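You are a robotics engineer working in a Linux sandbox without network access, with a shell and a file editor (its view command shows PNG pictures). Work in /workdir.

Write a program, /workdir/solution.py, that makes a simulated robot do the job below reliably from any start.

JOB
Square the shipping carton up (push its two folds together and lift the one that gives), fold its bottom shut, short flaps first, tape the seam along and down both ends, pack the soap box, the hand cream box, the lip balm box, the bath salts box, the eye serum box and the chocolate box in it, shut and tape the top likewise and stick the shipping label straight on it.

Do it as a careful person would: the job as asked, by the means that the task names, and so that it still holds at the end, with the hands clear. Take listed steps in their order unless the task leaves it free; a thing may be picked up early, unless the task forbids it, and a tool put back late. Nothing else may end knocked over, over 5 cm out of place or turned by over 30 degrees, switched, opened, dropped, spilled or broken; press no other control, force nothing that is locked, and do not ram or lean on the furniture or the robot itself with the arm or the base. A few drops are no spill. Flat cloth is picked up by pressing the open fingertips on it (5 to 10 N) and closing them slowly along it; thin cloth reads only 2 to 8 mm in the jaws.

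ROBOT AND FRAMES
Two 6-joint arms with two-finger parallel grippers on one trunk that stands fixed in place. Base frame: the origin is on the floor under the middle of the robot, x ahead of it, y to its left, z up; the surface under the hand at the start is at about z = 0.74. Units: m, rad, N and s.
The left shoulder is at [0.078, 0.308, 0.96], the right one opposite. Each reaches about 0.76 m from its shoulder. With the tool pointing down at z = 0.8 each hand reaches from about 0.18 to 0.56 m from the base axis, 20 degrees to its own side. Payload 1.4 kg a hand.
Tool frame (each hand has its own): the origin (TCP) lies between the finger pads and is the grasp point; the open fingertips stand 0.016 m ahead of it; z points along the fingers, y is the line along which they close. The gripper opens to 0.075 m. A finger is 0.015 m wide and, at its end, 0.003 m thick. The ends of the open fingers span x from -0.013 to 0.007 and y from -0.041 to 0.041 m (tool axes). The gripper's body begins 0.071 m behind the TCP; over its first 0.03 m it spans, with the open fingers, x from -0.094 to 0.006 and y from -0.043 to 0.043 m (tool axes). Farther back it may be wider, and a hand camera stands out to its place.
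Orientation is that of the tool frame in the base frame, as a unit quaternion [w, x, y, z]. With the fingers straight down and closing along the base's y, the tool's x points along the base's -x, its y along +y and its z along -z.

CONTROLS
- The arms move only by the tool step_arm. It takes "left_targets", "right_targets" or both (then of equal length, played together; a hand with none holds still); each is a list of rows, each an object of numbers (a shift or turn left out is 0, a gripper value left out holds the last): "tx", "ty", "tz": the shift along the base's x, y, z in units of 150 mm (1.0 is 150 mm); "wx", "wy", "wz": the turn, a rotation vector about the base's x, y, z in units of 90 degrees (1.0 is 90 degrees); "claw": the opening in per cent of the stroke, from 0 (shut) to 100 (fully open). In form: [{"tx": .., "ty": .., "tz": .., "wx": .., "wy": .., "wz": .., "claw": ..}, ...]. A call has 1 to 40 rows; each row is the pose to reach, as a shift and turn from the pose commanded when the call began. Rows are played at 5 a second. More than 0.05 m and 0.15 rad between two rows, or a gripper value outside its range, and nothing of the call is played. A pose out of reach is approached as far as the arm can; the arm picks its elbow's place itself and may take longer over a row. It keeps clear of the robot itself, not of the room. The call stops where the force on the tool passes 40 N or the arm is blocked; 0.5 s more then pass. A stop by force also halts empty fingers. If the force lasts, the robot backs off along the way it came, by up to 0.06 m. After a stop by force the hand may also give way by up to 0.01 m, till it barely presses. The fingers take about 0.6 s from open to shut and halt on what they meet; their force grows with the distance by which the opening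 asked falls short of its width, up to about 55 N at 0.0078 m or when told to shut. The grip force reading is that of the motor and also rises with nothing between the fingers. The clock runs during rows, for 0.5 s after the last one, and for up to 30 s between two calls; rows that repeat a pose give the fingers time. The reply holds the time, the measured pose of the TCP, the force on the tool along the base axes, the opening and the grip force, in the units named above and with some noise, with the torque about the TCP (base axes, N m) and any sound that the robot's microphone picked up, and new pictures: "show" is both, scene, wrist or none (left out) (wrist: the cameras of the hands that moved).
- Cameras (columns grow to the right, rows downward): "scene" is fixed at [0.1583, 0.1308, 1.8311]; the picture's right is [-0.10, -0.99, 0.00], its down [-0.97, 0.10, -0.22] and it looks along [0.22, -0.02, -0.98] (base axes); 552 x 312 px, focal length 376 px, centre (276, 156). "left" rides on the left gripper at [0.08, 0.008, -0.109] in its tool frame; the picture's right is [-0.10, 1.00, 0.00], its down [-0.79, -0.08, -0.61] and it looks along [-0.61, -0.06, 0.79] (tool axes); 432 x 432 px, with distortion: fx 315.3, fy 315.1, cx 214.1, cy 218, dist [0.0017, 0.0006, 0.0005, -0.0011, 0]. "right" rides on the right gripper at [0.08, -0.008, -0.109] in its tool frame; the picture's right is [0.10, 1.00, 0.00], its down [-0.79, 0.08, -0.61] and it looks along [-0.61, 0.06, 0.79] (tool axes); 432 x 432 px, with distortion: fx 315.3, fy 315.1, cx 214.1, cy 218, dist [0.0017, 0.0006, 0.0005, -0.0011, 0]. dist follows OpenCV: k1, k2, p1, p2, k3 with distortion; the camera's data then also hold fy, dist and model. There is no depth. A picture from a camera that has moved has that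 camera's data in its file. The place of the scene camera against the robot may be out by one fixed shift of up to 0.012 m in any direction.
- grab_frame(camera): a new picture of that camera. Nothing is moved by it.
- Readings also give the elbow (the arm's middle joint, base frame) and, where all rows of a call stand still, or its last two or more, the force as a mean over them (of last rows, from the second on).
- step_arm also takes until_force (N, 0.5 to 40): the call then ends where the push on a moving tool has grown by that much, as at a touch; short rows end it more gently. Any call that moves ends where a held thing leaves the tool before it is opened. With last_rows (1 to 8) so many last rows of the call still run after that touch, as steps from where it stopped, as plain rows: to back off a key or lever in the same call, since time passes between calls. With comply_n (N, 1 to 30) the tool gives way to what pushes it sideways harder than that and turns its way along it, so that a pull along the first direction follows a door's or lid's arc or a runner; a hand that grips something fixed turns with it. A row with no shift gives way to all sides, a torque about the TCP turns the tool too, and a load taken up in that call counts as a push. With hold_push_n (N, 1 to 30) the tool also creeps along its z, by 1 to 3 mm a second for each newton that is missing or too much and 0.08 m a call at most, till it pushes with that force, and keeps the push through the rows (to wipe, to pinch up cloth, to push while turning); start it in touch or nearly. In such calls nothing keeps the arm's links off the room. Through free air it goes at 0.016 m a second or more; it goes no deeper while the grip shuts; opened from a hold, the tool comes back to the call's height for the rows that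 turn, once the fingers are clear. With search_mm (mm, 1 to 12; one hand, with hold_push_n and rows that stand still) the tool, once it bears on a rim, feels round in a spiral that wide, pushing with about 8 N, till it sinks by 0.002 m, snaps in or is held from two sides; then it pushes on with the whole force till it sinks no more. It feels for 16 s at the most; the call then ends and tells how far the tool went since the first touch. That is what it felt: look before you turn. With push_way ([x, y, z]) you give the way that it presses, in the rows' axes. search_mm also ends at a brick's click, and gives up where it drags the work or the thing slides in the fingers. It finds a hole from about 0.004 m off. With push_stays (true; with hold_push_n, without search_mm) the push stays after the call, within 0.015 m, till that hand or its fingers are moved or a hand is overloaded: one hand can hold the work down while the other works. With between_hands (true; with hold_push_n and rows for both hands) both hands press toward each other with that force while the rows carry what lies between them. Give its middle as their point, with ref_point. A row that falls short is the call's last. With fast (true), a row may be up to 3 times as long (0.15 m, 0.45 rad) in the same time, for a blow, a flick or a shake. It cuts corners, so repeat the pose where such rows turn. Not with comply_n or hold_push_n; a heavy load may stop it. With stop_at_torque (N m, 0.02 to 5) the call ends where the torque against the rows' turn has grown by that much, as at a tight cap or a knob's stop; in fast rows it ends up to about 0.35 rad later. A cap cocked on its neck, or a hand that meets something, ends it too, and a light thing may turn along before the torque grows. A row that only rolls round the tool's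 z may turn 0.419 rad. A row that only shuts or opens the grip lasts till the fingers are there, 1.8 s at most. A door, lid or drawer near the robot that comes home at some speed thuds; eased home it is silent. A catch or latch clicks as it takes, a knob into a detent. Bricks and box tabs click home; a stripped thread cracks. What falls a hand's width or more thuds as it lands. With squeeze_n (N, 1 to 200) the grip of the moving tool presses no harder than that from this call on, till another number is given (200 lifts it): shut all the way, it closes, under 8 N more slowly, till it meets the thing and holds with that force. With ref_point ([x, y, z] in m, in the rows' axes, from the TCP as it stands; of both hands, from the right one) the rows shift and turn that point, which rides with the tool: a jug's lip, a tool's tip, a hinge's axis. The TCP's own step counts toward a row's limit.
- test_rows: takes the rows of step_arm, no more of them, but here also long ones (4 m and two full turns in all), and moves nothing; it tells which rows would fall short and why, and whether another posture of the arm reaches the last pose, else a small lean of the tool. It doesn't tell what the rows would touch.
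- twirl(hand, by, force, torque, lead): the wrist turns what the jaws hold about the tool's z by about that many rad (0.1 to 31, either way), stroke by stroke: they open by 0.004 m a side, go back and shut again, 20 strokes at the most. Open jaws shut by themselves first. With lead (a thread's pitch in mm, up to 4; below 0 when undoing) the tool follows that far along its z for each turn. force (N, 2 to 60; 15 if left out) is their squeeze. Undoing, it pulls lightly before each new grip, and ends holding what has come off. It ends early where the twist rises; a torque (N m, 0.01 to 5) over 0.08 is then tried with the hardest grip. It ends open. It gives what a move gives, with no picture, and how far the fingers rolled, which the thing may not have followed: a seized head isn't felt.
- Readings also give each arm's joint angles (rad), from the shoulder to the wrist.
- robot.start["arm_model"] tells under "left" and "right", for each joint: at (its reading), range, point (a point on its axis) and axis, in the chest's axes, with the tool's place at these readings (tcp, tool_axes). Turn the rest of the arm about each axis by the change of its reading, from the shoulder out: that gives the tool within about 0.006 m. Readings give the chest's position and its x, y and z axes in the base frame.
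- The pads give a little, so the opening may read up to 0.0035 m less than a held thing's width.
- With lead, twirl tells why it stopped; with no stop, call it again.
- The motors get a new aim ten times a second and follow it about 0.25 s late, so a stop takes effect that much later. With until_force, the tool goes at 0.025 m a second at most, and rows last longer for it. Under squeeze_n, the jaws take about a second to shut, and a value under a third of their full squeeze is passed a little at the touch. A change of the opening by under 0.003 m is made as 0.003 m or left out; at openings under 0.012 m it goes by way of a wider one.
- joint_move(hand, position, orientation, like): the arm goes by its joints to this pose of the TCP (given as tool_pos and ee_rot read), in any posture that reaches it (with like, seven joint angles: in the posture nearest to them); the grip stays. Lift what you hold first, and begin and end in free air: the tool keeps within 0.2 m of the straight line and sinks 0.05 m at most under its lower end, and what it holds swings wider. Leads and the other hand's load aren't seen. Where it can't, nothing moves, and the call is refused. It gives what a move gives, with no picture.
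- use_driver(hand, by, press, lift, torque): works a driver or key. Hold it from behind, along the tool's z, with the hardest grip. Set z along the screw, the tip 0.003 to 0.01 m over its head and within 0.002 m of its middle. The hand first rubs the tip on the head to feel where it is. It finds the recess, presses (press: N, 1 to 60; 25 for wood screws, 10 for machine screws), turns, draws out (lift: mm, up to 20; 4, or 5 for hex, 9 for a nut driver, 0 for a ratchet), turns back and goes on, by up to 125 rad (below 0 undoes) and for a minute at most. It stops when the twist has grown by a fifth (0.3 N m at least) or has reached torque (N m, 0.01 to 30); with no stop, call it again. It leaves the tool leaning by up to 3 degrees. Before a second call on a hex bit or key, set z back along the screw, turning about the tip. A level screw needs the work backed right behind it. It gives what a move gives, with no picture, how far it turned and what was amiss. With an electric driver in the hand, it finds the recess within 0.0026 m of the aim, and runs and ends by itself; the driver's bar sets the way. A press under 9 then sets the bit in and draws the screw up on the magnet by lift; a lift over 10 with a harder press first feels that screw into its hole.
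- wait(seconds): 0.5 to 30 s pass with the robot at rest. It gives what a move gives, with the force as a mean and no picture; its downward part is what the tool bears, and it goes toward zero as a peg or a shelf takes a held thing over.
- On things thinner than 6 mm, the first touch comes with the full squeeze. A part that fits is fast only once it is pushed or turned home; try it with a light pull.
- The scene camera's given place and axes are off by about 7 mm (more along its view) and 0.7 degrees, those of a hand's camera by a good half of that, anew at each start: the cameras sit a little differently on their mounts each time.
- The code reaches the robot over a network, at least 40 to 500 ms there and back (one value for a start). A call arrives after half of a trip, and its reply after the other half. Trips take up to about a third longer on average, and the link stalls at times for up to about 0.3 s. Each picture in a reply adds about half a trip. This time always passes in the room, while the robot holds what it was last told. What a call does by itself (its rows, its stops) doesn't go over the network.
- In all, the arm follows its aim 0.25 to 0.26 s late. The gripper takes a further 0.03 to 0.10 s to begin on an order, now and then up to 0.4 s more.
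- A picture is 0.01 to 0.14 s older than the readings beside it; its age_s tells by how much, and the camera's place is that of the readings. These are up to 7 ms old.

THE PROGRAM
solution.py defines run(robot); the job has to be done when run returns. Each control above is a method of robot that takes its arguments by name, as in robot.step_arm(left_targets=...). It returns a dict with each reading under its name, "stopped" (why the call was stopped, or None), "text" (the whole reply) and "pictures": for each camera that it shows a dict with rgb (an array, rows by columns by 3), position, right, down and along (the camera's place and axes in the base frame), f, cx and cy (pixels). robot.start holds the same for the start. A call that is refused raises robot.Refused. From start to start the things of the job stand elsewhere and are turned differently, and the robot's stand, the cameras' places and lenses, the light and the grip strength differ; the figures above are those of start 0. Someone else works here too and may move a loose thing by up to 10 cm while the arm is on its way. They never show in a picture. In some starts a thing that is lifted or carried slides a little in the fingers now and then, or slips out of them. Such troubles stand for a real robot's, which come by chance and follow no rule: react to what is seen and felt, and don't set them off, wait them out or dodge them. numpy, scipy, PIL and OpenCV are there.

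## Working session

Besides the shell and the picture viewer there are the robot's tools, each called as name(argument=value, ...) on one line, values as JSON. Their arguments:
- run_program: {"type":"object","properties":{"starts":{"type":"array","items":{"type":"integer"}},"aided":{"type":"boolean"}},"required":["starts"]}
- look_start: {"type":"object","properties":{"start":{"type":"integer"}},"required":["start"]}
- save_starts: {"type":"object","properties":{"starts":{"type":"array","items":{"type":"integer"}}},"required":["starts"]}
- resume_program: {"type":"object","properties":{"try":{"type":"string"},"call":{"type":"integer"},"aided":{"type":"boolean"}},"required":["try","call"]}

Start 0 reads:
t: 0.0
left_tool_pos: [0.316, 0.4395, 0.9551]
left_ee_rot: [0.0, 0.0, 1.0, 0.002]
left_contact_force: [0.3, -0.1, 0.4]
left_torque: [-0.02, 0.0, -0.01]
left_opening: 0.075
left_grip_force: 0.0
left_joint angles: [-0.433, 0.227, 0.0, 1.672, 1.241, 1.574, -0.433]
left_elbow: [0.132, 0.3329, 1.217]
right_tool_pos: [0.2716, 0.0193, 0.9557]
right_ee_rot: [-0.001, -0.003, 1.0, 0.004]
right_contact_force: [0.4, 0.4, -0.7]
right_torque: [-0.05, 0.02, -0.05]
right_opening: 0.075
right_grip_force: 0.0
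right_joint angles: [0.894, 0.541, 0.0, 1.234, 1.363, 1.562, 0.888]
right_elbow: [0.158, -0.179, 1.1859]
chest position: [0.0, -0.0001, 0.9602]
chest axes: [[1.0, 0.0, 0.0], [0.0, 1.0, 0.0], [0.0, 0.0, 1.0]]
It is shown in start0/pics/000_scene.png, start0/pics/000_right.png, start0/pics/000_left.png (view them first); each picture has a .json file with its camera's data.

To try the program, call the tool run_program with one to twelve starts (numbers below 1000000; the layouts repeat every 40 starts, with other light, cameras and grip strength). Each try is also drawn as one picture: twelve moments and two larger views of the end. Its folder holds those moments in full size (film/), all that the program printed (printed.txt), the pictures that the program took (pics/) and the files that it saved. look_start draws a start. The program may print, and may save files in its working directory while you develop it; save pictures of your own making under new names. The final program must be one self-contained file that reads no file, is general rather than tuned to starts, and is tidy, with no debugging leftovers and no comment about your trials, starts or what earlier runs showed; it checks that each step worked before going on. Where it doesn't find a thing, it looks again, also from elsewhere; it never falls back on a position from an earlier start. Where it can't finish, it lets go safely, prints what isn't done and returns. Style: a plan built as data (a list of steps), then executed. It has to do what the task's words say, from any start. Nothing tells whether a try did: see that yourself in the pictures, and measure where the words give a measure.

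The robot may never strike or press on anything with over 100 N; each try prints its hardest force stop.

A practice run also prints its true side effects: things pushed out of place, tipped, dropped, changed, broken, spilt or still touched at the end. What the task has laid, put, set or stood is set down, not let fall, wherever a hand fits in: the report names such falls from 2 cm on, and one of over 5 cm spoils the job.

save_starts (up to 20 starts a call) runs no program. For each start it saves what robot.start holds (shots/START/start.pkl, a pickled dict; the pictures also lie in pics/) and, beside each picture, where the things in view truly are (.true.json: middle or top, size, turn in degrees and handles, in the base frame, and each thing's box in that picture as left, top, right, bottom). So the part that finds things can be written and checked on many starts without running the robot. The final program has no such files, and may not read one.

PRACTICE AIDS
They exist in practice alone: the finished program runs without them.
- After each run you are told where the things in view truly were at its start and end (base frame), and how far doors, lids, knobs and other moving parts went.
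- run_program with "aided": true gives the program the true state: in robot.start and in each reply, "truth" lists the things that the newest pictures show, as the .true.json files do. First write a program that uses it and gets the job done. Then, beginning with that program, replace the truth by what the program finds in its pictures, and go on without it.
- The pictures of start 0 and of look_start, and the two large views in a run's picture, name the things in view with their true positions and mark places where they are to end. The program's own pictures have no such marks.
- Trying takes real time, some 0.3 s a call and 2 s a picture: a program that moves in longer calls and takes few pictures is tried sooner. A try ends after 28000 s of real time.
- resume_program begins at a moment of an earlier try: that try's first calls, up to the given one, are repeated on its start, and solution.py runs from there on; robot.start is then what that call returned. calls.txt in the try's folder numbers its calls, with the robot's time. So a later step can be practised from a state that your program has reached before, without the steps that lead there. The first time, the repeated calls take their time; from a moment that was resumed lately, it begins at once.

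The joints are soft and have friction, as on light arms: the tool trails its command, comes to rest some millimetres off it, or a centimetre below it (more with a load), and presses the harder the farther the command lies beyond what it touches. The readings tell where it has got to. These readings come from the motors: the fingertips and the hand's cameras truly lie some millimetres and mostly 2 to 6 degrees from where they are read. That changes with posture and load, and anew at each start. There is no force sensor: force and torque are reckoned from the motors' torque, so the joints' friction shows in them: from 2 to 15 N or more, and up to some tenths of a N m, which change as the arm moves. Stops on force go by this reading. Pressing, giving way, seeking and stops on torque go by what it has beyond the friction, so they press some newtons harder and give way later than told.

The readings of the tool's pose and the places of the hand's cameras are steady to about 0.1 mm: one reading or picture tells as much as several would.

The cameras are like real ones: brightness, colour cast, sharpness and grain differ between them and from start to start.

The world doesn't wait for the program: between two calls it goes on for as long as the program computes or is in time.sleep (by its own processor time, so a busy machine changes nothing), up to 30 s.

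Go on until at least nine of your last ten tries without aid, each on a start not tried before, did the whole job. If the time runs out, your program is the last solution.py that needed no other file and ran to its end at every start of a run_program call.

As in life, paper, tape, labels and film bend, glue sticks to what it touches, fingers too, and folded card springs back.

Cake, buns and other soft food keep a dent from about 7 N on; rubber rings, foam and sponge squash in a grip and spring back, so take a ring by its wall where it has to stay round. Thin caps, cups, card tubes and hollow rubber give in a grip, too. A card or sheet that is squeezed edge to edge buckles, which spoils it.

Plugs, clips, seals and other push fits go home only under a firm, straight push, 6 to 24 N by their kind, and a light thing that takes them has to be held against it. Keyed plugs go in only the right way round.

```bash
cd /workdir; ls -laR . | head -50; cat start0/pics/*.json; nproc; free -g; python3 -c "import numpy, scipy, cv2, PIL; print(numpy.__version__, scipy.__version__, cv2.__version__, PIL.__version__)"; python3 --version; pip list 2>/dev/null
```

```text
.:
total 16
drwxr-xr-x  4 agent agent 4096 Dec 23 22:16 .
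drwxr-xr-x 22 root  root  4096 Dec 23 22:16 ..
drwxr-xr-x  2 agent agent 4096 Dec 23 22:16 pics
drwxr-xr-x  3 agent agent 4096 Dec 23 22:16 start0

./pics:
total 8
drwxr-xr-x 2 agent agent 4096 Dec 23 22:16 .
drwxr-xr-x 4 agent agent 4096 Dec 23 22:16 ..

./start0:
total 12
drwxr-xr-x 3 agent agent 4096 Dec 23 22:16 .
drwxr-xr-x 4 agent agent 4096 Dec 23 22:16 ..
drwxr-xr-x 2 agent agent 4096 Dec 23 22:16 pics

./start0/pics:
total 824
drwxr-xr-x 2 agent agent   4096 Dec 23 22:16 .
drwxr-xr-x 3 agent agent   4096 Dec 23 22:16 ..
-rw-r--r-- 1 agent agent    275 Jan  1  1970 000_left.json
-rw-r--r-- 1 agent agent 255710 Jan  1  1970 000_left.png
-rw-r--r-- 1 agent agent    276 Jan  1  1970 000_right.json
-rw-r--r-- 1 agent agent 250542 Jan  1  1970 000_right.png
-rw-r--r-- 1 agent agent    196 Jan  1  1970 000_scene.json
-rw-r--r-- 1 agent agent 311209 Jan  1  1970 000_scene.png
{"position": [0.2354, 0.4456, 1.0639], "right": [0.0972, 0.9953, 0.003], "down": [0.7869, -0.0786, 0.6121], "along": [0.6094, -0.0571, -0.7909], "f": 315.3, "cx": 214.1, "cy": 218.0, "fy": 315.1, "dist": [0.0017, 0.0006, 0.0005, -0.0011, 0], "model": "radial", "age_s": 0.04}{"position": [0.1928, 0.0092, 1.0644], "right": [-0.1028, 0.9946, 0.0099], "down": [0.7882, 0.0754, 0.6108], "along": [0.6069, 0.0705, -0.7917], "f": 315.3, "cx": 214.1, "cy": 218.0, "fy": 315.1, "dist": [0.0017, 0.0006, 0.0005, -0.0011, 0], "model": "radial", "age_s": 0.023}{"position": [0.1583, 0.1308, 1.8311], "right": [-0.1024, -0.9947, 0.0], "down": [-0.9711, 0.1, -0.2166], "along": [0.2155, -0.0222, -0.9762], "f": 375.9, "cx": 276.0, "cy": 156.0, "age_s": 0.041}2
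               total        used        free      shared  buff/cache   available
Mem:               3           0           3           0           0           3
Swap:              0           0           0
2.3.5 1.16.1 4.12.0 12.3.0
Python 3.13.15
```

View /workdir/start0/pics/000_scene.png

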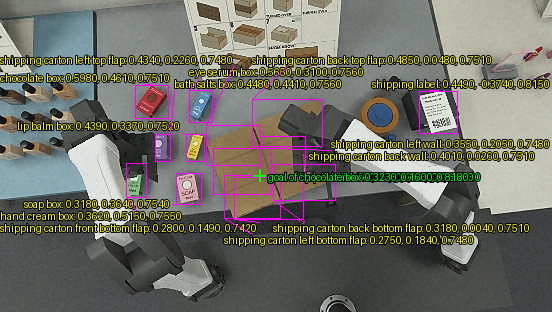

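View /workdir/start0/pics/000_right.png

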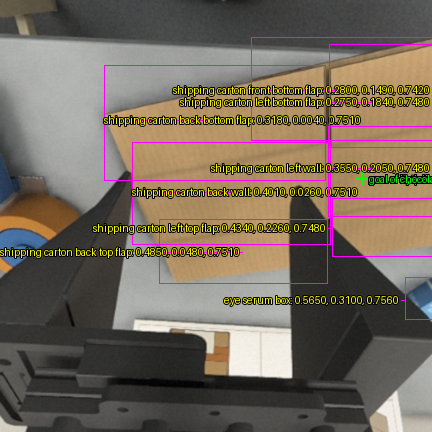

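View /workdir/start0/pics/000_left.png

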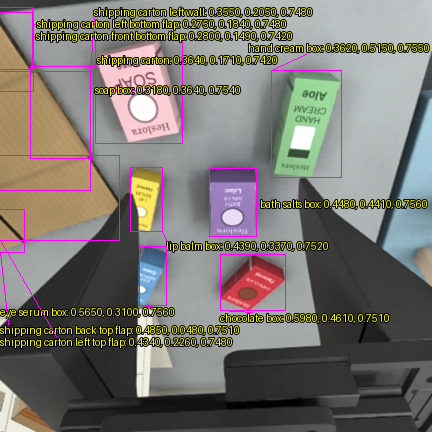

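save_starts(starts=[0,1,2,3,4,5,6,7,8,9,10,11,12,13,14,15,16,17,18,19])

```text
shots/0: start.pkl, pics/000_scene.true.json, pics/000_right.true.json, pics/000_left.true.json
shots/1: start.pkl, pics/000_scene.true.json, pics/000_right.true.json, pics/000_left.true.json
shots/2: start.pkl, pics/000_scene.true.json, pics/000_right.true.json, pics/000_left.true.json
shots/3: start.pkl, pics/000_scene.true.json, pics/000_right.true.json, pics/000_left.true.json
shots/4: start.pkl, pics/000_scene.true.json, pics/000_right.true.json, pics/000_left.true.json
shots/5: start.pkl, pics/000_scene.true.json, pics/000_right.true.json, pics/000_left.true.json
shots/6: start.pkl, pics/000_scene.true.json, pics/000_right.true.json, pics/000_left.true.json
shots/7: start.pkl, pics/000_scene.true.json, pics/000_right.true.json, pics/000_left.true.json
shots/8: start.pkl, pics/000_scene.true.json, pics/000_right.true.json, pics/000_left.true.json
shots/9: start.pkl, pics/000_scene.true.json, pics/000_right.true.json, pics/000_left.true.json
shots/10: start.pkl, pics/000_scene.true.json, pics/000_right.true.json, pics/000_left.true.json
shots/11: start.pkl, pics/000_scene.true.json, pics/000_right.true.json, pics/000_left.true.json
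shots/12: start.pkl, pics/000_scene.true.json, pics/000_right.true.json, pics/000_left.true.json
shots/13: start.pkl, pics/000_scene.true.json, pics/000_right.true.json, pics/000_left.true.json
shots/14: start.pkl, pics/000_scene.true.json, pics/000_right.true.json, pics/000_left.true.json
shots/15: start.pkl, pics/000_scene.true.json, pics/000_right.true.json, pics/000_left.true.json
shots/16: start.pkl, pics/000_scene.true.json, pics/000_right.true.json, pics/000_left.true.json
shots/17: start.pkl, pics/000_scene.true.json, pics/000_right.true.json, pics/000_left.true.json
shots/18: start.pkl, pics/000_scene.true.json, pics/000_right.true.json, pics/000_left.true.json
shots/19: start.pkl, pics/000_scene.true.json, pics/000_right.true.json, pics/000_left.true.json
```

look_start(start=1)

```text
t: 0.0
left_tool_pos: [0.2606, 0.2983, 0.9552]
left_ee_rot: [0.005, 0.0, 1.0, 0.001]
left_contact_force: [-0.1, 0.9, 0.1]
left_torque: [0.02, -0.01, -0.03]
left_opening: 0.075
left_grip_force: 0.0
left_joint angles: [0.009, -0.108, 0.0, 2.025, 1.215, 1.573, 0.007]
left_elbow: [0.051, 0.3, 1.2218]
right_tool_pos: [0.2731, -0.0072, 0.9545]
right_ee_rot: [0.002, -0.003, 1.0, -0.001]
right_contact_force: [0.3, 0.3, 0.4]
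right_torque: [-0.02, 0.02, -0.02]
right_opening: 0.075
right_grip_force: 0.1
right_joint angles: [0.852, 0.461, 0.0, 1.356, 1.325, 1.574, 0.846]
right_elbow: [0.1501, -0.1969, 1.197]
chest position: [0.0002, -0.0001, 0.9601]
chest axes: [[1.0, 0.0004, 0.0], [-0.0004, 1.0, 0.0], [0.0, 0.0, 1.0]]
pictures: runs/002_start1/pics/000_scene.png, runs/002_start1/pics/000_right.png, runs/002_start1/pics/000_left.png
```

```bash
cd /workdir; ls -R shots/0 runs; cat shots/0/pics/000_scene.true.json | python3 -m json.tool | head -400
```

```text
runs:
002_start1

runs/002_start1:
pics

runs/002_start1/pics:
000_left.json
000_left.png
000_right.json
000_right.png
000_scene.json
000_scene.png

shots/0:
pics
start.pkl

shots/0/pics:
000_left.json
000_left.png
000_left.true.json
000_right.json
000_right.png
000_right.true.json
000_scene.json
000_scene.png
000_scene.true.json
{
    "time_s": 0.0,
    "things": [
        {
            "name": "shipping carton",
            "centre": [
                0.364,
                0.171,
                0.742
            ],
            "size": [
                0.22,
                0.096,
                0.004
            ],
            "yaw": -75.0,
            "tilt": 0,
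            "foot_top_z": [
                0.74,
                0.743
            ]
        },
        {
            "name": "soap box",
            "centre": [
                0.318,
                0.364,
                0.754
            ],
            "size": [
                0.052,
                0.028,
                0.078
            ],
            "yaw": -83.0,
            "tilt": 90,
            "foot_top_z": [
                0.74,
                0.768
            ],
            "box": [
                176,
                173,
                201,
                204
            ]
        },
        {
            "name": "shipping carton inside",
            "top": [
                0.323,
                0.16,
                0.818
            ],
            "size": [
                0.208,
                0.138
            ],
            "yaw": -75.0
        },
        {
            "name": "hand cream box",
            "centre": [
                0.362,
                0.515,
                0.755
            ],
            "size": [
                0.04,
                0.03,
                0.095
            ],
            "yaw": -100.0,
            "tilt": 90,
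            "foot_top_z": [
                0.74,
                0.77
            ],
            "box": [
                126,
                163,
                146,
                197
            ]
        },
        {
            "name": "lip balm box",
            "centre": [
                0.439,
                0.337,
                0.752
            ],
            "size": [
                0.03,
                0.024,
                0.072
            ],
            "yaw": -111.0,
            "tilt": 90,
            "foot_top_z": [
                0.74,
                0.764
            ],
            "box": [
                186,
                134,
                204,
                161
            ]
        },
        {
            "name": "bath salts box",
            "centre": [
                0.448,
                0.441,
                0.756
            ],
            "size": [
                0.05,
                0.032,
                0.075
            ],
            "yaw": -94.0,
            "tilt": 90,
            "foot_top_z": [
                0.74,
                0.772
            ],
            "box": [
                155,
                134,
                170,
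                161
            ]
        },
        {
            "name": "eye serum box",
            "centre": [
                0.565,
                0.31,
                0.756
            ],
            "size": [
                0.032,
                0.032,
                0.085
            ],
            "yaw": -120.0,
            "tilt": 90,
            "foot_top_z": [
                0.74,
                0.772
            ],
            "box": [
                189,
                90,
                212,
                122
            ]
        },
        {
            "name": "chocolate box",
            "centre": [
                0.598,
                0.461,
                0.751
            ],
            "size": [
                0.054,
                0.022,
                0.085
            ],
            "yaw": -128.0,
            "tilt": 90,
            "foot_top_z": [
                0.74,
                0.762
            ],
            "box": [
                135,
                85,
                168,
                118
            ]
        },
        {
            "name": "shipping label",
            "centre": [
                0.449,
                -0.374,
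                0.815
            ],
            "size": [
                0.076,
                0.114,
                0.0
            ],
            "yaw": -84.0,
            "tilt": 0,
            "foot_top_z": [
                0.814,
                0.816
            ],
            "box": [
                419,
                91,
                457,
                133
            ]
        },
        {
            "name": "shipping carton back bottom flap",
            "centre": [
                0.318,
                0.004,
                0.751
            ],
            "handles": [
                [
                    0.298,
                    -0.038,
                    0.751
                ]
            ],
            "moves": "turns",
            "axis": [
                0.25,
                -0.97,
                0.0
            ],
            "pivot": [
                0.355,
                0.014,
                0.751
            ],
            "now": 0.0,
            "shut_open": [
                90.0,
                0.0
            ],
            "box": [
                273,
                164,
                335,
                200
            ]
        },
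        {
            "name": "shipping carton back wall",
            "centre": [
                0.401,
                0.026,
                0.751
            ],
            "moves": "turns",
            "axis": [
                -0.97,
                -0.25,
                0.0
            ],
            "pivot": [
                0.429,
                -0.081,
                0.749
            ],
            "now": 178.0,
            "shut_open": [
                90.0,
                0.0
            ],
            "box": [
                260,
                136,
                305,
                177
            ]
        },
        {
            "name": "shipping carton front bottom flap",
            "centre": [
                0.28,
                0.149,
                0.742
            ],
            "handles": [
                [
                    0.242,
                    0.176,
                    0.742
                ]
            ],
            "moves": "turns",
            "axis": [
                -0.25,
                0.97,
                0.0
            ],
            "pivot": [
                0.317,
                0.159,
                0.742
            ],
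            "now": 0.0,
            "shut_open": [
                90.0,
                0.0
            ],
            "box": [
                234,
                177,
                303,
                219
            ]
        },
        {
            "name": "shipping carton left bottom flap",
            "centre": [
                0.275,
                0.184,
                0.748
            ],
            "handles": [
                [
                    0.252,
                    0.153,
                    0.749
                ]
            ],
            "moves": "turns",
            "axis": [
                0.25,
                -0.97,
                0.03
            ],
            "pivot": [
                0.312,
                0.194,
                0.748
            ],
            "now": 0.0,
            "shut_open": [
                90.0,
                0.0
            ],
            "box": [
                224,
                175,
                280,
                218
            ]
        },
        {
            "name": "shipping carton back top flap",
            "centre": [
                0.485,
                0.048,
                0.751
            ],
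            "handles": [
                [
                    0.514,
                    0.055,
                    0.751
                ]
            ],
            "moves": "turns",
            "axis": [
                -0.25,
                0.97,
                0.0
            ],
            "pivot": [
                0.448,
                0.038,
                0.751
            ],
            "now": 0.0,
            "shut_open": [
                90.0,
                0.0
            ],
            "box": [
                252,
                99,
                322,
                146
            ]
        },
        {
            "name": "shipping carton left wall",
            "centre": [
                0.355,
                0.205,
                0.748
            ],
            "moves": "turns",
            "axis": [
                -0.97,
                -0.25,
                0.0
```

View /workdir/runs/002_start1/pics/000_scene.png

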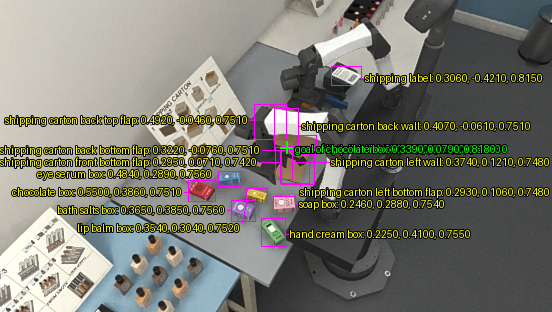

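```bash
cd /workdir; cat > /tmp/a.py <<'E'
import json,pickle,numpy as np,cv2
seen={}
for c in ['scene','left','right']:
    d=json.load(open(f'shots/0/pics/000_{c}.true.json'))
    print([k for k in d])
    for t in d['things']:
        if t['name'] not in seen and 'box' not in t['name']:
            seen[t['name']]=1
            t.pop('box',None)
            print(json.dumps(t))
s=pickle.load(open('shots/0/start.pkl','rb'))
for k,v in s.items():
    if k!='pictures': print(k,v)
ims=[]
for i in range(20):
    s=pickle.load(open(f'shots/{i}/start.pkl','rb'))
    p=s['pictures']['scene']
    print(i,p['rgb'].shape,{k:v for k,v in p.items() if k not in('rgb','right','down')})
    ims.append(cv2.resize(p['rgb'][:,:,::-1],(552,312)))
for j in range(2):
    cv2.imwrite(f'/tmp/m{j}.png',np.vstack([np.hstack(ims[j*9+r*3:j*9+r*3+3]) for r in range(3)]))
s=pickle.load(open(f'shots/0/start.pkl','rb'))
cv2.imwrite('/tmp/s0.png',cv2.resize(s['pictures']['scene']['rgb'][:,:,::-1],None,fx=3,fy=3,interpolation=cv2.INTER_CUBIC))
E
python3 /tmp/a.py
```

```text
['time_s', 'things']
{"name": "shipping carton", "centre": [0.364, 0.171, 0.742], "size": [0.22, 0.096, 0.004], "yaw": -75.0, "tilt": 0, "foot_top_z": [0.74, 0.743]}
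{"name": "shipping carton inside", "top": [0.323, 0.16, 0.818], "size": [0.208, 0.138], "yaw": -75.0}
{"name": "shipping label", "centre": [0.449, -0.374, 0.815], "size": [0.076, 0.114, 0.0], "yaw": -84.0, "tilt": 0, "foot_top_z": [0.814, 0.816]}
{"name": "shipping carton back bottom flap", "centre": [0.318, 0.004, 0.751], "handles": [[0.298, -0.038, 0.751]], "moves": "turns", "axis": [0.25, -0.97, 0.0], "pivot": [0.355, 0.014, 0.751], "now": 0.0, "shut_open": [90.0, 0.0]}
{"name": "shipping carton back wall", "centre": [0.401, 0.026, 0.751], "moves": "turns", "axis": [-0.97, -0.25, 0.0], "pivot": [0.429, -0.081, 0.749], "now": 178.0, "shut_open": [90.0, 0.0]}
{"name": "shipping carton front bottom flap", "centre": [0.28, 0.149, 0.742], "handles": [[0.242, 0.176, 0.742]], "moves": "turns", "axis": [-0.25, 0.97, 0.0], "pivot": [0.317, 0.159, 0.742], "now": 0.0, "shut_open": [90.0, 0.0]}
{"name": "shipping carton left bottom flap", "centre": [0.275, 0.184, 0.748], "handles": [[0.252, 0.153, 0.749]], "moves": "turns", "axis": [0.25, -0.97, 0.03], "pivot": [0.312, 0.194, 0.748], "now": 0.0, "shut_open": [90.0, 0.0]}
{"name": "shipping carton back top flap", "centre": [0.485, 0.048, 0.751], "handles": [[0.514, 0.055, 0.751]], "moves": "turns", "axis": [-0.25, 0.97, 0.0], "pivot": [0.448, 0.038, 0.751], "now": 0.0, "shut_open": [90.0, 0.0]}
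{"name": "shipping carton left wall", "centre": [0.355, 0.205, 0.748], "moves": "turns", "axis": [-0.97, -0.25, 0.0], "pivot": [0.374, 0.132, 0.749], "now": 2.0, "shut_open": [90.0, 0.0]}
{"name": "shipping carton left top flap", "centre": [0.434, 0.226, 0.748], "handles": [[0.463, 0.233, 0.748]], "moves": "turns", "axis": [-0.25, 0.97, -0.03], "pivot": [0.398, 0.216, 0.748], "now": 0.0, "shut_open": [90.0, 0.0]}
['time_s', 'things']
['time_s', 'things']
stopped None
text t: 0.0
left_tool_pos: [0.316, 0.4395, 0.9551]
left_ee_rot: [0.0, 0.0, 1.0, 0.002]
left_contact_force: [0.3, -0.1, 0.4]
left_torque: [-0.02, 0.0, -0.01]
left_opening: 0.075
left_grip_force: 0.0
left_joint angles: [-0.433, 0.227, 0.0, 1.672, 1.241, 1.574, -0.433]
left_elbow: [0.132, 0.3329, 1.217]
right_tool_pos: [0.2716, 0.0193, 0.9557]
right_ee_rot: [-0.001, -0.003, 1.0, 0.004]
right_contact_force: [0.4, 0.4, -0.7]
right_torque: [-0.05, 0.02, -0.05]
right_opening: 0.075
right_grip_force: 0.0
right_joint angles: [0.894, 0.541, 0.0, 1.234, 1.363, 1.562, 0.888]
right_elbow: [0.158, -0.179, 1.1859]
chest position: [0.0, -0.0001, 0.9602]
chest axes: [[1.0, 0.0, 0.0], [0.0, 1.0, 0.0], [0.0, 0.0, 1.0]]
t 0.0
left_tool_pos [0.316, 0.4395, 0.9551]
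left_ee_rot [0.0, 0.0, 1.0, 0.002]
left_contact_force [0.3, -0.1, 0.4]
left_torque [-0.02, 0.0, -0.01]
left_opening 0.075
left_grip_force 0.0
left_joint angles [-0.433, 0.227, 0.0, 1.672, 1.241, 1.574, -0.433]
left_elbow [0.132, 0.3329, 1.217]
right_tool_pos [0.2716, 0.0193, 0.9557]
right_ee_rot [-0.001, -0.003, 1.0, 0.004]
right_contact_force [0.4, 0.4, -0.7]
right_torque [-0.05, 0.02, -0.05]
right_opening 0.075
right_grip_force 0.0
right_joint angles [0.894, 0.541, 0.0, 1.234, 1.363, 1.562, 0.888]
right_elbow [0.158, -0.179, 1.1859]
chest position [0.0, -0.0001, 0.9602]
chest axes [[1.0, 0.0, 0.0], [0.0, 1.0, 0.0], [0.0, 0.0, 1.0]]
arm_model {'left': {'at': [-0.43337, 0.22637, 0.0, 1.67272, 1.24128, 1.57359, -0.43371], 'range': [[-2.58309, 3.01942], [-1.53589, 2.05949], [0.0, 0.0], [0.03491, 3.05433], [-1.53589, 1.53589], [0.03491, 3.10669], [-2.05949, 2.05949]], 'point': [[0.06, 0.3, -0.0409], [0.0782, 0.3084, 0.0], [0.0782, 0.3084, 0.0], [0.1319, 0.3333, 0.2573], [0.36, 0.4388, 0.2351], [0.3959, 0.4554, 0.1611], [0.36, 0.4389, 0.1258]], 'axis': [[0.0, 0.0, -1.0], [-0.4199, 0.9075, 0.0], [0.0, 0.0, 0.0], [-0.4199, 0.9075, 0.0], [-0.4199, 0.9075, 0.0], [0.9076, 0.4199, 0.0012], [0.0, -0.003, 1.0]], 'slides': [False, False, False, False, False, False, False], 'tcp': [0.316, 0.4393, -0.0052], 'tool_axes': [[-1.0, 0.0003, 0.0], [0.0003, 1.0, 0.003], [0.0, 0.003, -1.0]]}, 'right': {'at': [0.89274, 0.54053, 0.0, 1.23325, 1.36223, 1.56277, 0.88802], 'range': [[-2.58309, 3.01942], [-1.53589, 2.05949], [0.0, 0.0], [0.03491, 3.05433], [-1.53589, 1.53589], [0.03491, 3.10669], [-2.05949, 2.05949]], 'point': [[0.06, -0.3, -0.0409], [0.0725, -0.2844, 0.0], [0.0725, -0.2844, 0.0], [0.1577, -0.1786, 0.2264], [0.3159, 0.0177, 0.2357], [0.3409, 0.0488, 0.162], [0.316, 0.0183, 0.1264]],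 'axis': [[0.0, 0.0, 1.0], [-0.7788, 0.6273, 0.0], [0.0, 0.0, 0.0], [-0.7788, 0.6273, 0.0], [-0.7788, 0.6273, 0.0], [-0.6273, -0.7788, -0.0055], [-0.0028, 0.0093, -1.0]], 'slides': [False, False, False, False, False, False, False], 'tcp': [0.2717, 0.0193, -0.0044], 'tool_axes': [[-1.0, -0.0047, 0.0028], [-0.0047, 0.9999, 0.0094], [-0.0028, 0.0093, -1.0]]}}
0 (312, 552, 3) {'position': array([0.1583, 0.1308, 1.8311]), 'along': array([ 0.2155, -0.0222, -0.9762]), 'f': 375.9, 'cx': 276.0, 'cy': 156.0, 'age_s': 0.041}
1 (312, 552, 3) {'position': array([-0.1275,  1.0512,  2.1363]), 'along': array([ 0.2927, -0.5435, -0.7867]), 'f': 428.6, 'cx': 276.0, 'cy': 156.0, 'age_s': 0.033}
2 (312, 552, 3) {'position': array([-0.5435,  1.52  ,  2.1634]), 'along': array([ 0.4326, -0.6584, -0.6159]), 'f': 428.6, 'cx': 276.0, 'cy': 156.0, 'age_s': 0.09}
3 (312, 552, 3) {'position': array([ 0.2223, -0.6839,  1.5493]), 'along': array([ 0.2838,  0.6076, -0.7418]), 'f': 288.6, 'cx': 276.0, 'cy': 156.0, 'age_s': 0.117}
4 (312, 552, 3) {'position': array([0.1996, 0.0968, 1.8444]), 'along': array([ 9.98e-02,  7.00e-04, -9.95e-01]), 'f': 333.8, 'cx': 276.0, 'cy': 156.0, 'age_s': 0.018}
5 (312, 552, 3) {'position': array([0.2671, 0.6971, 1.6886]), 'along': array([ 0.2081, -0.5272, -0.8239]), 'f': 381.5, 'cx': 276.0, 'cy': 156.0, 'age_s': 0.032}
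6 (312, 552, 3) {'position': array([0.2491, 0.7359, 1.59  ]), 'along': array([ 0.2583, -0.5533, -0.7919]), 'f': 362.2, 'cx': 276.0, 'cy': 156.0, 'age_s': 0.055}
7 (312, 552, 3) {'position': array([0.2972, 0.7482, 1.4085]), 'along': array([ 0.1336, -0.7189, -0.6821]), 'f': 375.9, 'cx': 276.0, 'cy': 156.0, 'age_s': 0.077}
8 (312, 552, 3) {'position': array([-0.2658,  0.9656,  2.1637]), 'along': array([ 0.4105, -0.4492, -0.7935]), 'f': 428.6, 'cx': 276.0, 'cy': 156.0, 'age_s': 0.063}
9 (312, 552, 3) {'position': array([0.1368, 0.6349, 1.6317]), 'along': array([ 0.388 , -0.5208, -0.7604]), 'f': 428.6, 'cx': 276.0, 'cy': 156.0, 'age_s': 0.103}
10 (312, 552, 3) {'position': array([0.5112, 0.5289, 1.6053]), 'along': array([-0.1466, -0.5953, -0.79  ]), 'f': 365.8, 'cx': 276.0, 'cy': 156.0, 'age_s': 0.091}
11 (312, 552, 3) {'position': array([0.1015, 1.0319, 1.5904]), 'along': array([ 0.2163, -0.7271, -0.6515]), 'f': 428.6, 'cx': 276.0, 'cy': 156.0, 'age_s': 0.088}
12 (312, 552, 3) {'position': array([ 0.3175, -0.6041,  1.5221]), 'along': array([ 0.1539,  0.6935, -0.7038]), 'f': 302.6, 'cx': 276.0, 'cy': 156.0, 'age_s': 0.08}
13 (312, 552, 3) {'position': array([ 0.2603, -0.5333,  1.6469]), 'along': array([ 0.1685,  0.5499, -0.818 ]), 'f': 284.5, 'cx': 276.0, 'cy': 156.0, 'age_s': 0.077}
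14 (312, 552, 3) {'position': array([0.1303, 0.835 , 1.4297]), 'along': array([ 0.2061, -0.6833, -0.7004]), 'f': 377.9, 'cx': 276.0, 'cy': 156.0, 'age_s': 0.072}
15 (312, 552, 3) {'position': array([ 0.2487, -0.68  ,  1.6305]), 'along': array([ 0.1826,  0.526 , -0.8306]), 'f': 305.1, 'cx': 276.0, 'cy': 156.0, 'age_s': 0.13}
16 (312, 552, 3) {'position': array([0.184 , 0.211 , 1.8734]), 'along': array([ 0.1355, -0.0935, -0.9864]), 'f': 297.6, 'cx': 276.0, 'cy': 156.0, 'age_s': 0.046}
17 (312, 552, 3) {'position': array([ 0.3065, -0.8084,  1.5066]), 'along': array([ 0.1613,  0.6984, -0.6973]), 'f': 301.2, 'cx': 276.0, 'cy': 156.0, 'age_s': 0.072}
18 (312, 552, 3) {'position': array([ 0.1494, -0.5219,  1.6278]), 'along': array([ 0.2427,  0.5633, -0.7898]), 'f': 300.8, 'cx': 276.0, 'cy': 156.0, 'age_s': 0.078}
19 (312, 552, 3) {'position': array([-0.4165, -0.7892,  1.572 ]), 'along': array([ 0.5761,  0.6098, -0.5443]), 'f': 428.6, 'cx': 276.0, 'cy': 156.0, 'age_s': 0.059}
```

View /tmp/s0.png

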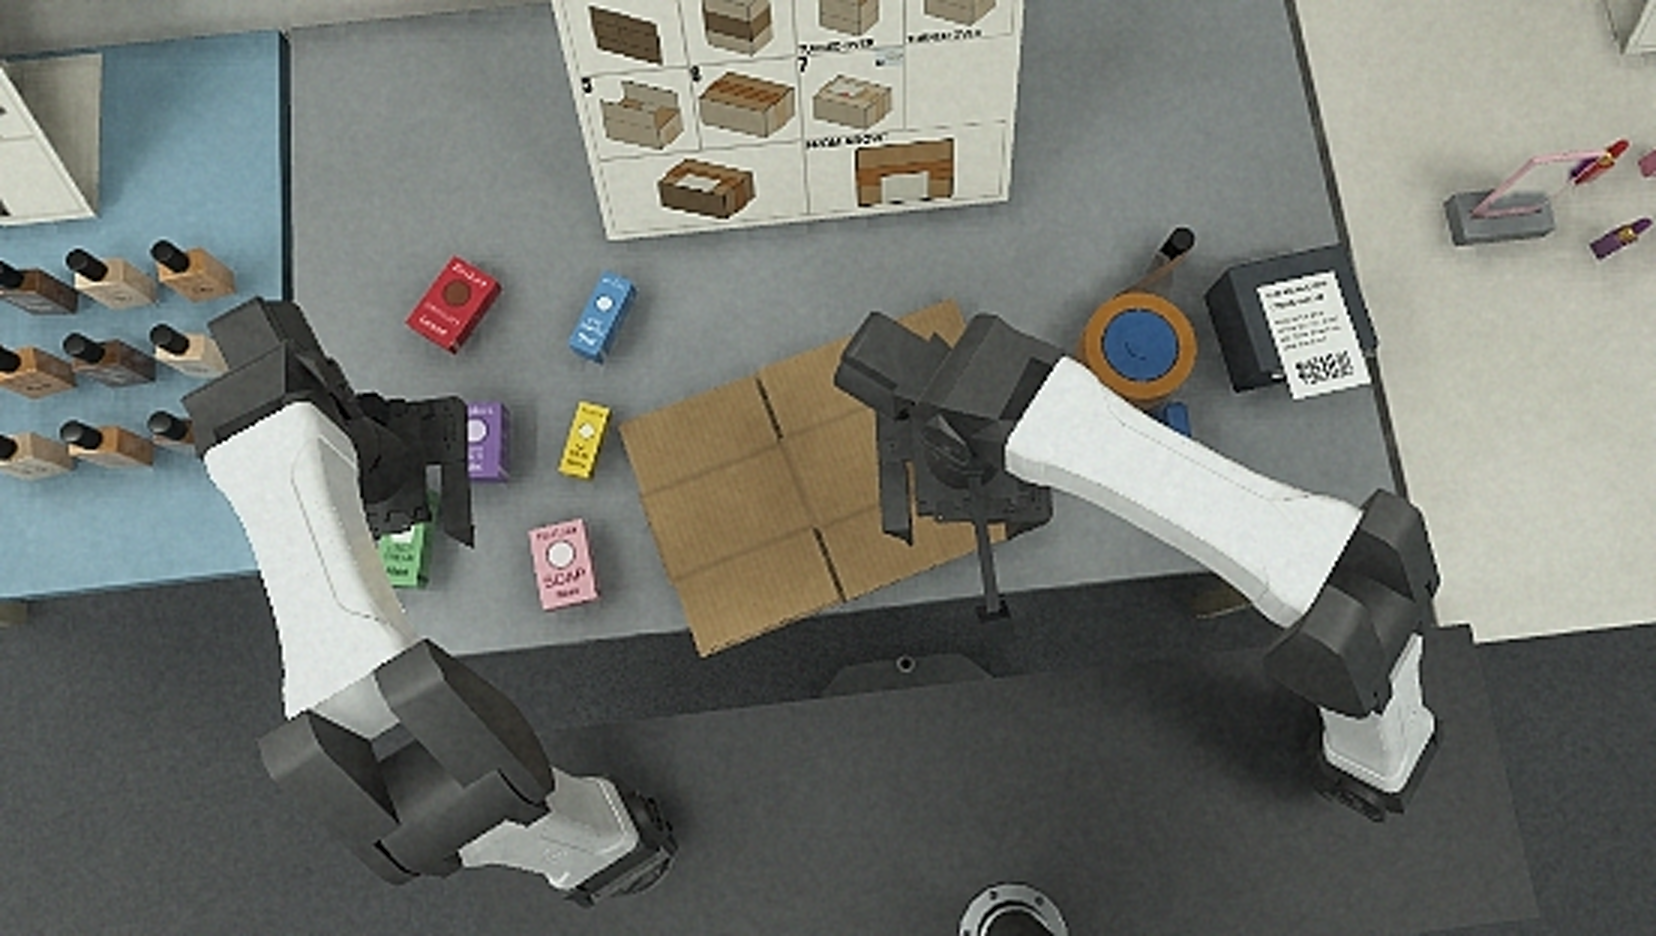

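View /tmp/m0.png

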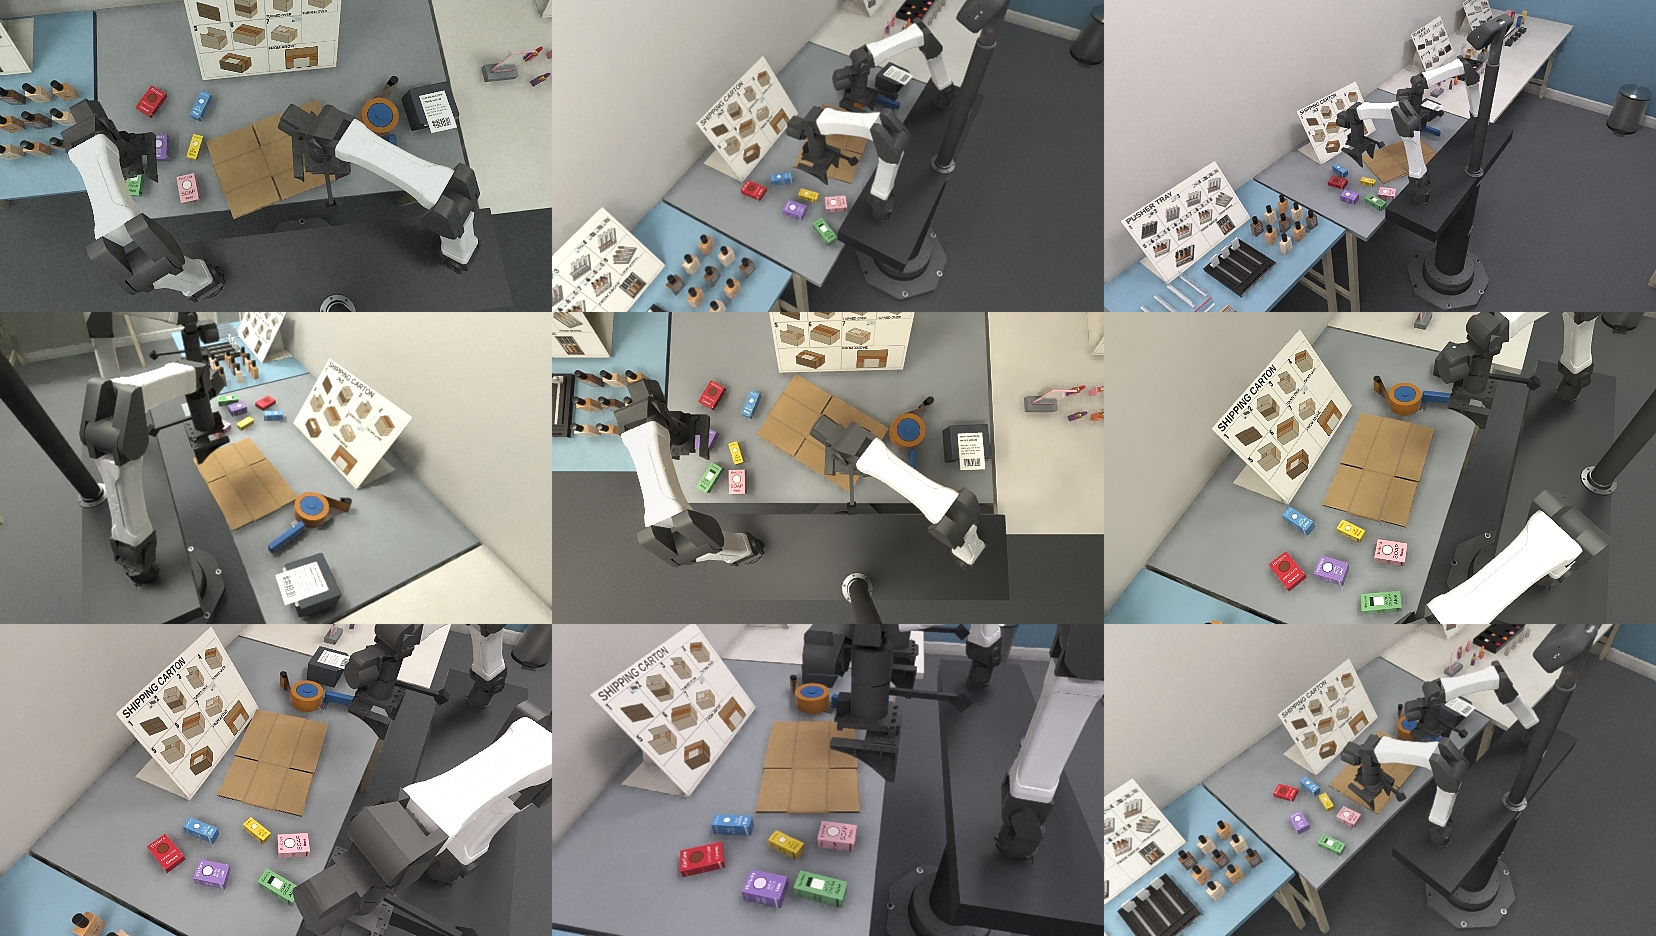

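save_starts(starts=[20,21,22,23,24,25,26,27,28,29,30,31,32,33,34,35,36,37,38,39])

```text
shots/20: start.pkl, pics/000_scene.true.json, pics/000_right.true.json, pics/000_left.true.json
shots/21: start.pkl, pics/000_scene.true.json, pics/000_right.true.json, pics/000_left.true.json
shots/22: start.pkl, pics/000_scene.true.json, pics/000_right.true.json, pics/000_left.true.json
shots/23: start.pkl, pics/000_scene.true.json, pics/000_right.true.json, pics/000_left.true.json
shots/24: start.pkl, pics/000_scene.true.json, pics/000_right.true.json, pics/000_left.true.json
shots/25: start.pkl, pics/000_scene.true.json, pics/000_right.true.json, pics/000_left.true.json
shots/26: start.pkl, pics/000_scene.true.json, pics/000_right.true.json, pics/000_left.true.json
shots/27: start.pkl, pics/000_scene.true.json, pics/000_right.true.json, pics/000_left.true.json
shots/28: start.pkl, pics/000_scene.true.json, pics/000_right.true.json, pics/000_left.true.json
shots/29: start.pkl, pics/000_scene.true.json, pics/000_right.true.json, pics/000_left.true.json
shots/30: start.pkl, pics/000_scene.true.json, pics/000_right.true.json, pics/000_left.true.json
shots/31: start.pkl, pics/000_scene.true.json, pics/000_right.true.json, pics/000_left.true.json
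shots/32: start.pkl, pics/000_scene.true.json, pics/000_right.true.json, pics/000_left.true.json
shots/33: start.pkl, pics/000_scene.true.json, pics/000_right.true.json, pics/000_left.true.json
shots/34: start.pkl, pics/000_scene.true.json, pics/000_right.true.json, pics/000_left.true.json
shots/35: start.pkl, pics/000_scene.true.json, pics/000_right.true.json, pics/000_left.true.json
shots/36: start.pkl, pics/000_scene.true.json, pics/000_right.true.json, pics/000_left.true.json
shots/37: start.pkl, pics/000_scene.true.json, pics/000_right.true.json, pics/000_left.true.json
shots/38: start.pkl, pics/000_scene.true.json, pics/000_right.true.json, pics/000_left.true.json
shots/39: start.pkl, pics/000_scene.true.json, pics/000_right.true.json, pics/000_left.true.json
```

```bash
cd /workdir; cat > /tmp/a.py <<'E'
import json,pickle,numpy as np,cv2,os
names={}
for i in range(40):
    if not os.path.exists(f'shots/{i}/start.pkl'): continue
    T={}
    for c in ['scene','left','right']:
        d=json.load(open(f'shots/{i}/pics/000_{c}.true.json'))
        for t in d['things']:
            T[t['name']]=t
            if t['name'] not in names: names[t['name']]=(i,t)
    s=pickle.load(open(f'shots/{i}/start.pkl','rb'))
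    def g(n):
        t=T.get(n)
        return '-' if not t else f"{t.get('centre')} {t.get('yaw')}"
    print(i,g('shipping carton'),T.get('shipping carton',{}).get('size'),'| lab',g('shipping label'),'| gun',[ (g(n)) for n in T if 'tape' in n])
for n,(i,t) in names.items():
    if i>0: print(i,json.dumps(t))
E
python3 /tmp/a.py
```

```text
0 [0.364, 0.171, 0.742] -75.0 [0.22, 0.096, 0.004] | lab [0.449, -0.374, 0.815] -84.0 | gun []
1 [0.38, 0.086, 0.742] -80.0 [0.22, 0.096, 0.004] | lab [0.306, -0.421, 0.815] -97.0 | gun []
2 [0.391, 0.054, 0.742] -116.0 [0.22, 0.096, 0.004] | lab [0.424, -0.462, 0.815] -96.0 | gun []
3 [0.396, 0.054, 0.742] -84.0 [0.22, 0.096, 0.004] | lab [0.408, -0.466, 0.815] -96.0 | gun []
4 - None | lab [0.356, -0.36, 0.815] -88.0 | gun ['[0.391, -0.177, 0.769] -7.0']
5 [0.521, 0.146, 0.742] -86.0 [0.22, 0.096, 0.004] | lab - | gun ['[0.51, -0.211, 0.769] 11.0']
6 [0.541, 0.154, 0.742] -81.0 [0.22, 0.096, 0.004] | lab [0.534, -0.374, 0.815] -89.0 | gun ['[0.536, -0.211, 0.769] 6.0']
7 [0.484, 0.081, 0.742] -80.0 [0.22, 0.096, 0.004] | lab - | gun []
8 [0.471, 0.225, 0.742] -83.0 [0.22, 0.096, 0.004] | lab [0.41, -0.317, 0.815] -89.0 | gun ['[0.485, -0.108, 0.769] 0.0']
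9 - None | lab [0.531, -0.424, 0.815] -87.0 | gun ['[0.483, -0.216, 0.769] 6.0']
10 - None | lab [0.009, -0.526, 0.815] -139.0 | gun ['[0.151, -0.348, 0.769] -60.0']
11 [0.395, 0.098, 0.742] -91.0 [0.22, 0.096, 0.004] | lab - | gun []
12 [0.48, 0.234, 0.742] -75.0 [0.22, 0.096, 0.004] | lab [0.559, -0.322, 0.815] -76.0 | gun []
13 [0.485, 0.11, 0.742] -90.0 [0.22, 0.096, 0.004] | lab [0.47, -0.41, 0.815] -90.0 | gun []
14 [0.435, 0.158, 0.742] -123.0 [0.22, 0.096, 0.004] | lab [0.351, -0.355, 0.815] -90.0 | gun []
15 [0.474, 0.0, 0.742] -87.0 [0.22, 0.096, 0.004] | lab [0.38, -0.521, 0.815] -84.0 | gun []
16 - None | lab [0.385, -0.411, 0.815] -93.0 | gun ['[0.384, -0.224, 0.769] 11.0']
17 [0.498, -0.02, 0.742] -84.0 [0.22, 0.096, 0.004] | lab [0.487, -0.523, 0.815] -91.0 | gun []
18 - None | lab [0.412, -0.369, 0.815] -93.0 | gun ['[0.471, -0.21, 0.769] 5.0']
19 [0.385, 0.11, 0.742] -90.0 [0.22, 0.096, 0.004] | lab [0.37, -0.41, 0.815] -90.0 | gun []
20 [0.318, 0.065, 0.742] -72.0 [0.22, 0.096, 0.004] | lab [0.312, -0.482, 0.815] -91.0 | gun []
21 [0.485, 0.06, 0.742] -90.0 [0.22, 0.096, 0.004] | lab [0.47, -0.46, 0.815] -90.0 | gun []
22 [0.339, 0.206, 0.742] -85.0 [0.22, 0.096, 0.004] | lab [0.427, -0.363, 0.815] -101.0 | gun []
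23 [0.485, 0.01, 0.742] -90.0 [0.22, 0.096, 0.004] | lab [0.47, -0.51, 0.815] -90.0 | gun []
24 [0.439, 0.121, 0.742] -127.0 [0.22, 0.096, 0.004] | lab - | gun ['[0.392, -0.204, 0.769] -4.0']
25 [0.43, 0.11, 0.742] -109.0 [0.22, 0.096, 0.004] | lab [0.37, -0.41, 0.815] -90.0 | gun []
26 - None | lab [0.32, -0.317, 0.815] -89.0 | gun ['[0.395, -0.17, 0.769] -2.0']
27 [0.437, 0.056, 0.742] -103.0 [0.22, 0.096, 0.004] | lab [0.383, -0.474, 0.815] -86.0 | gun []
28 [0.372, 0.248, 0.742] -105.0 [0.22, 0.096, 0.004] | lab - | gun ['[0.384, -0.136, 0.769] 5.0']
29 [0.518, 0.161, 0.742] -70.0 [0.22, 0.096, 0.004] | lab [0.435, -0.368, 0.815] -87.0 | gun []
30 [0.485, 0.16, 0.742] -90.0 [0.22, 0.096, 0.004] | lab - | gun []
31 [0.491, 0.071, 0.742] -89.0 [0.22, 0.096, 0.004] | lab [0.431, -0.46, 0.815] -102.0 | gun []
32 [0.491, 0.215, 0.742] -84.0 [0.22, 0.096, 0.004] | lab [0.461, -0.318, 0.815] -90.0 | gun ['[0.544, -0.12, 0.769] 13.0']
33 [0.437, 0.08, 0.742] -112.0 [0.22, 0.096, 0.004] | lab [0.335, -0.423, 0.815] -91.0 | gun []
34 [0.354, 0.054, 0.742] -76.0 [0.22, 0.096, 0.004] | lab [0.392, -0.525, 0.815] -76.0 | gun []
35 - None | lab [0.348, -0.36, 0.815] -101.0 | gun ['[0.339, -0.182, 0.769] 5.0']
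36 - None | lab [0.252, -0.309, 0.815] -96.0 | gun []
37 [0.423, 0.064, 0.742] -127.0 [0.22, 0.096, 0.004] | lab [0.296, -0.41, 0.815] -88.0 | gun []
38 [0.462, 0.184, 0.742] -63.0 [0.22, 0.096, 0.004] | lab [0.44, -0.317, 0.815] -96.0 | gun ['[0.501, -0.175, 0.769] 0.0']
39 - None | lab [0.42, -0.46, 0.815] -90.0 | gun []
1 {"name": "shipping carton front top flap", "centre": [0.465, 0.101, 0.742], "handles": [[0.495, 0.107, 0.742]], "moves": "turns", "axis": [0.17, -0.98, 0.0], "pivot": [0.428, 0.095, 0.742], "now": 0.0, "shut_open": [90.0, 0.0]}
4 {"name": "shipping carton right bottom flap", "centre": [0.304, 0.053, 0.744], "handles": [[0.291, 0.089, 0.744]], "moves": "turns", "axis": [0.52, 0.85, -0.03], "pivot": [0.336, 0.033, 0.744], "now": -0.0, "shut_open": [90.0, 0.0]}
4 {"name": "blue tape gun", "centre": [0.391, -0.177, 0.769], "size": [0.307, 0.125, 0.058], "yaw": -7.0, "tilt": 0, "foot_top_z": [0.74, 0.798], "handles": [[0.296, -0.184, 0.769]], "box": [337, 84, 382, 158]}
5 {"name": "flat cocoa foundation bottle", "centre": [0.53, 0.66, 0.787], "size": [0.045, 0.026, 0.094], "yaw": -99.0, "tilt": 0, "foot_top_z": [0.74, 0.834]}
10 {"name": "carton leaflet", "centre": [0.577, -0.397, 0.873], "size": [0.42, 0.193, 0.265], "yaw": -130.0, "tilt": 0, "foot_top_z": [0.74, 1.005], "box": [104, 0, 244, 161]}
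16 {"name": "flat tan foundation bottle", "centre": [0.43, 0.74, 0.787], "size": [0.045, 0.026, 0.094], "yaw": -94.0, "tilt": 0, "foot_top_z": [0.74, 0.834], "box": [101, 230, 125, 244]}
25 {"name": "shipping carton right wall", "centre": [0.37, -0.065, 0.744], "moves": "turns", "axis": [-0.94, 0.33, 0.0], "pivot": [0.394, 0.006, 0.743], "now": 2.0, "shut_open": [90.0, 0.0], "box": [263, 190, 295, 194]}
26 {"name": "shipping carton right top flap", "centre": [0.413, 0.008, 0.744], "handles": [[0.439, -0.006, 0.744]], "moves": "turns", "axis": [-0.47, -0.88, 0.03], "pivot": [0.379, 0.026, 0.744], "now": -0.0, "shut_open": [90.0, 0.0]}
```

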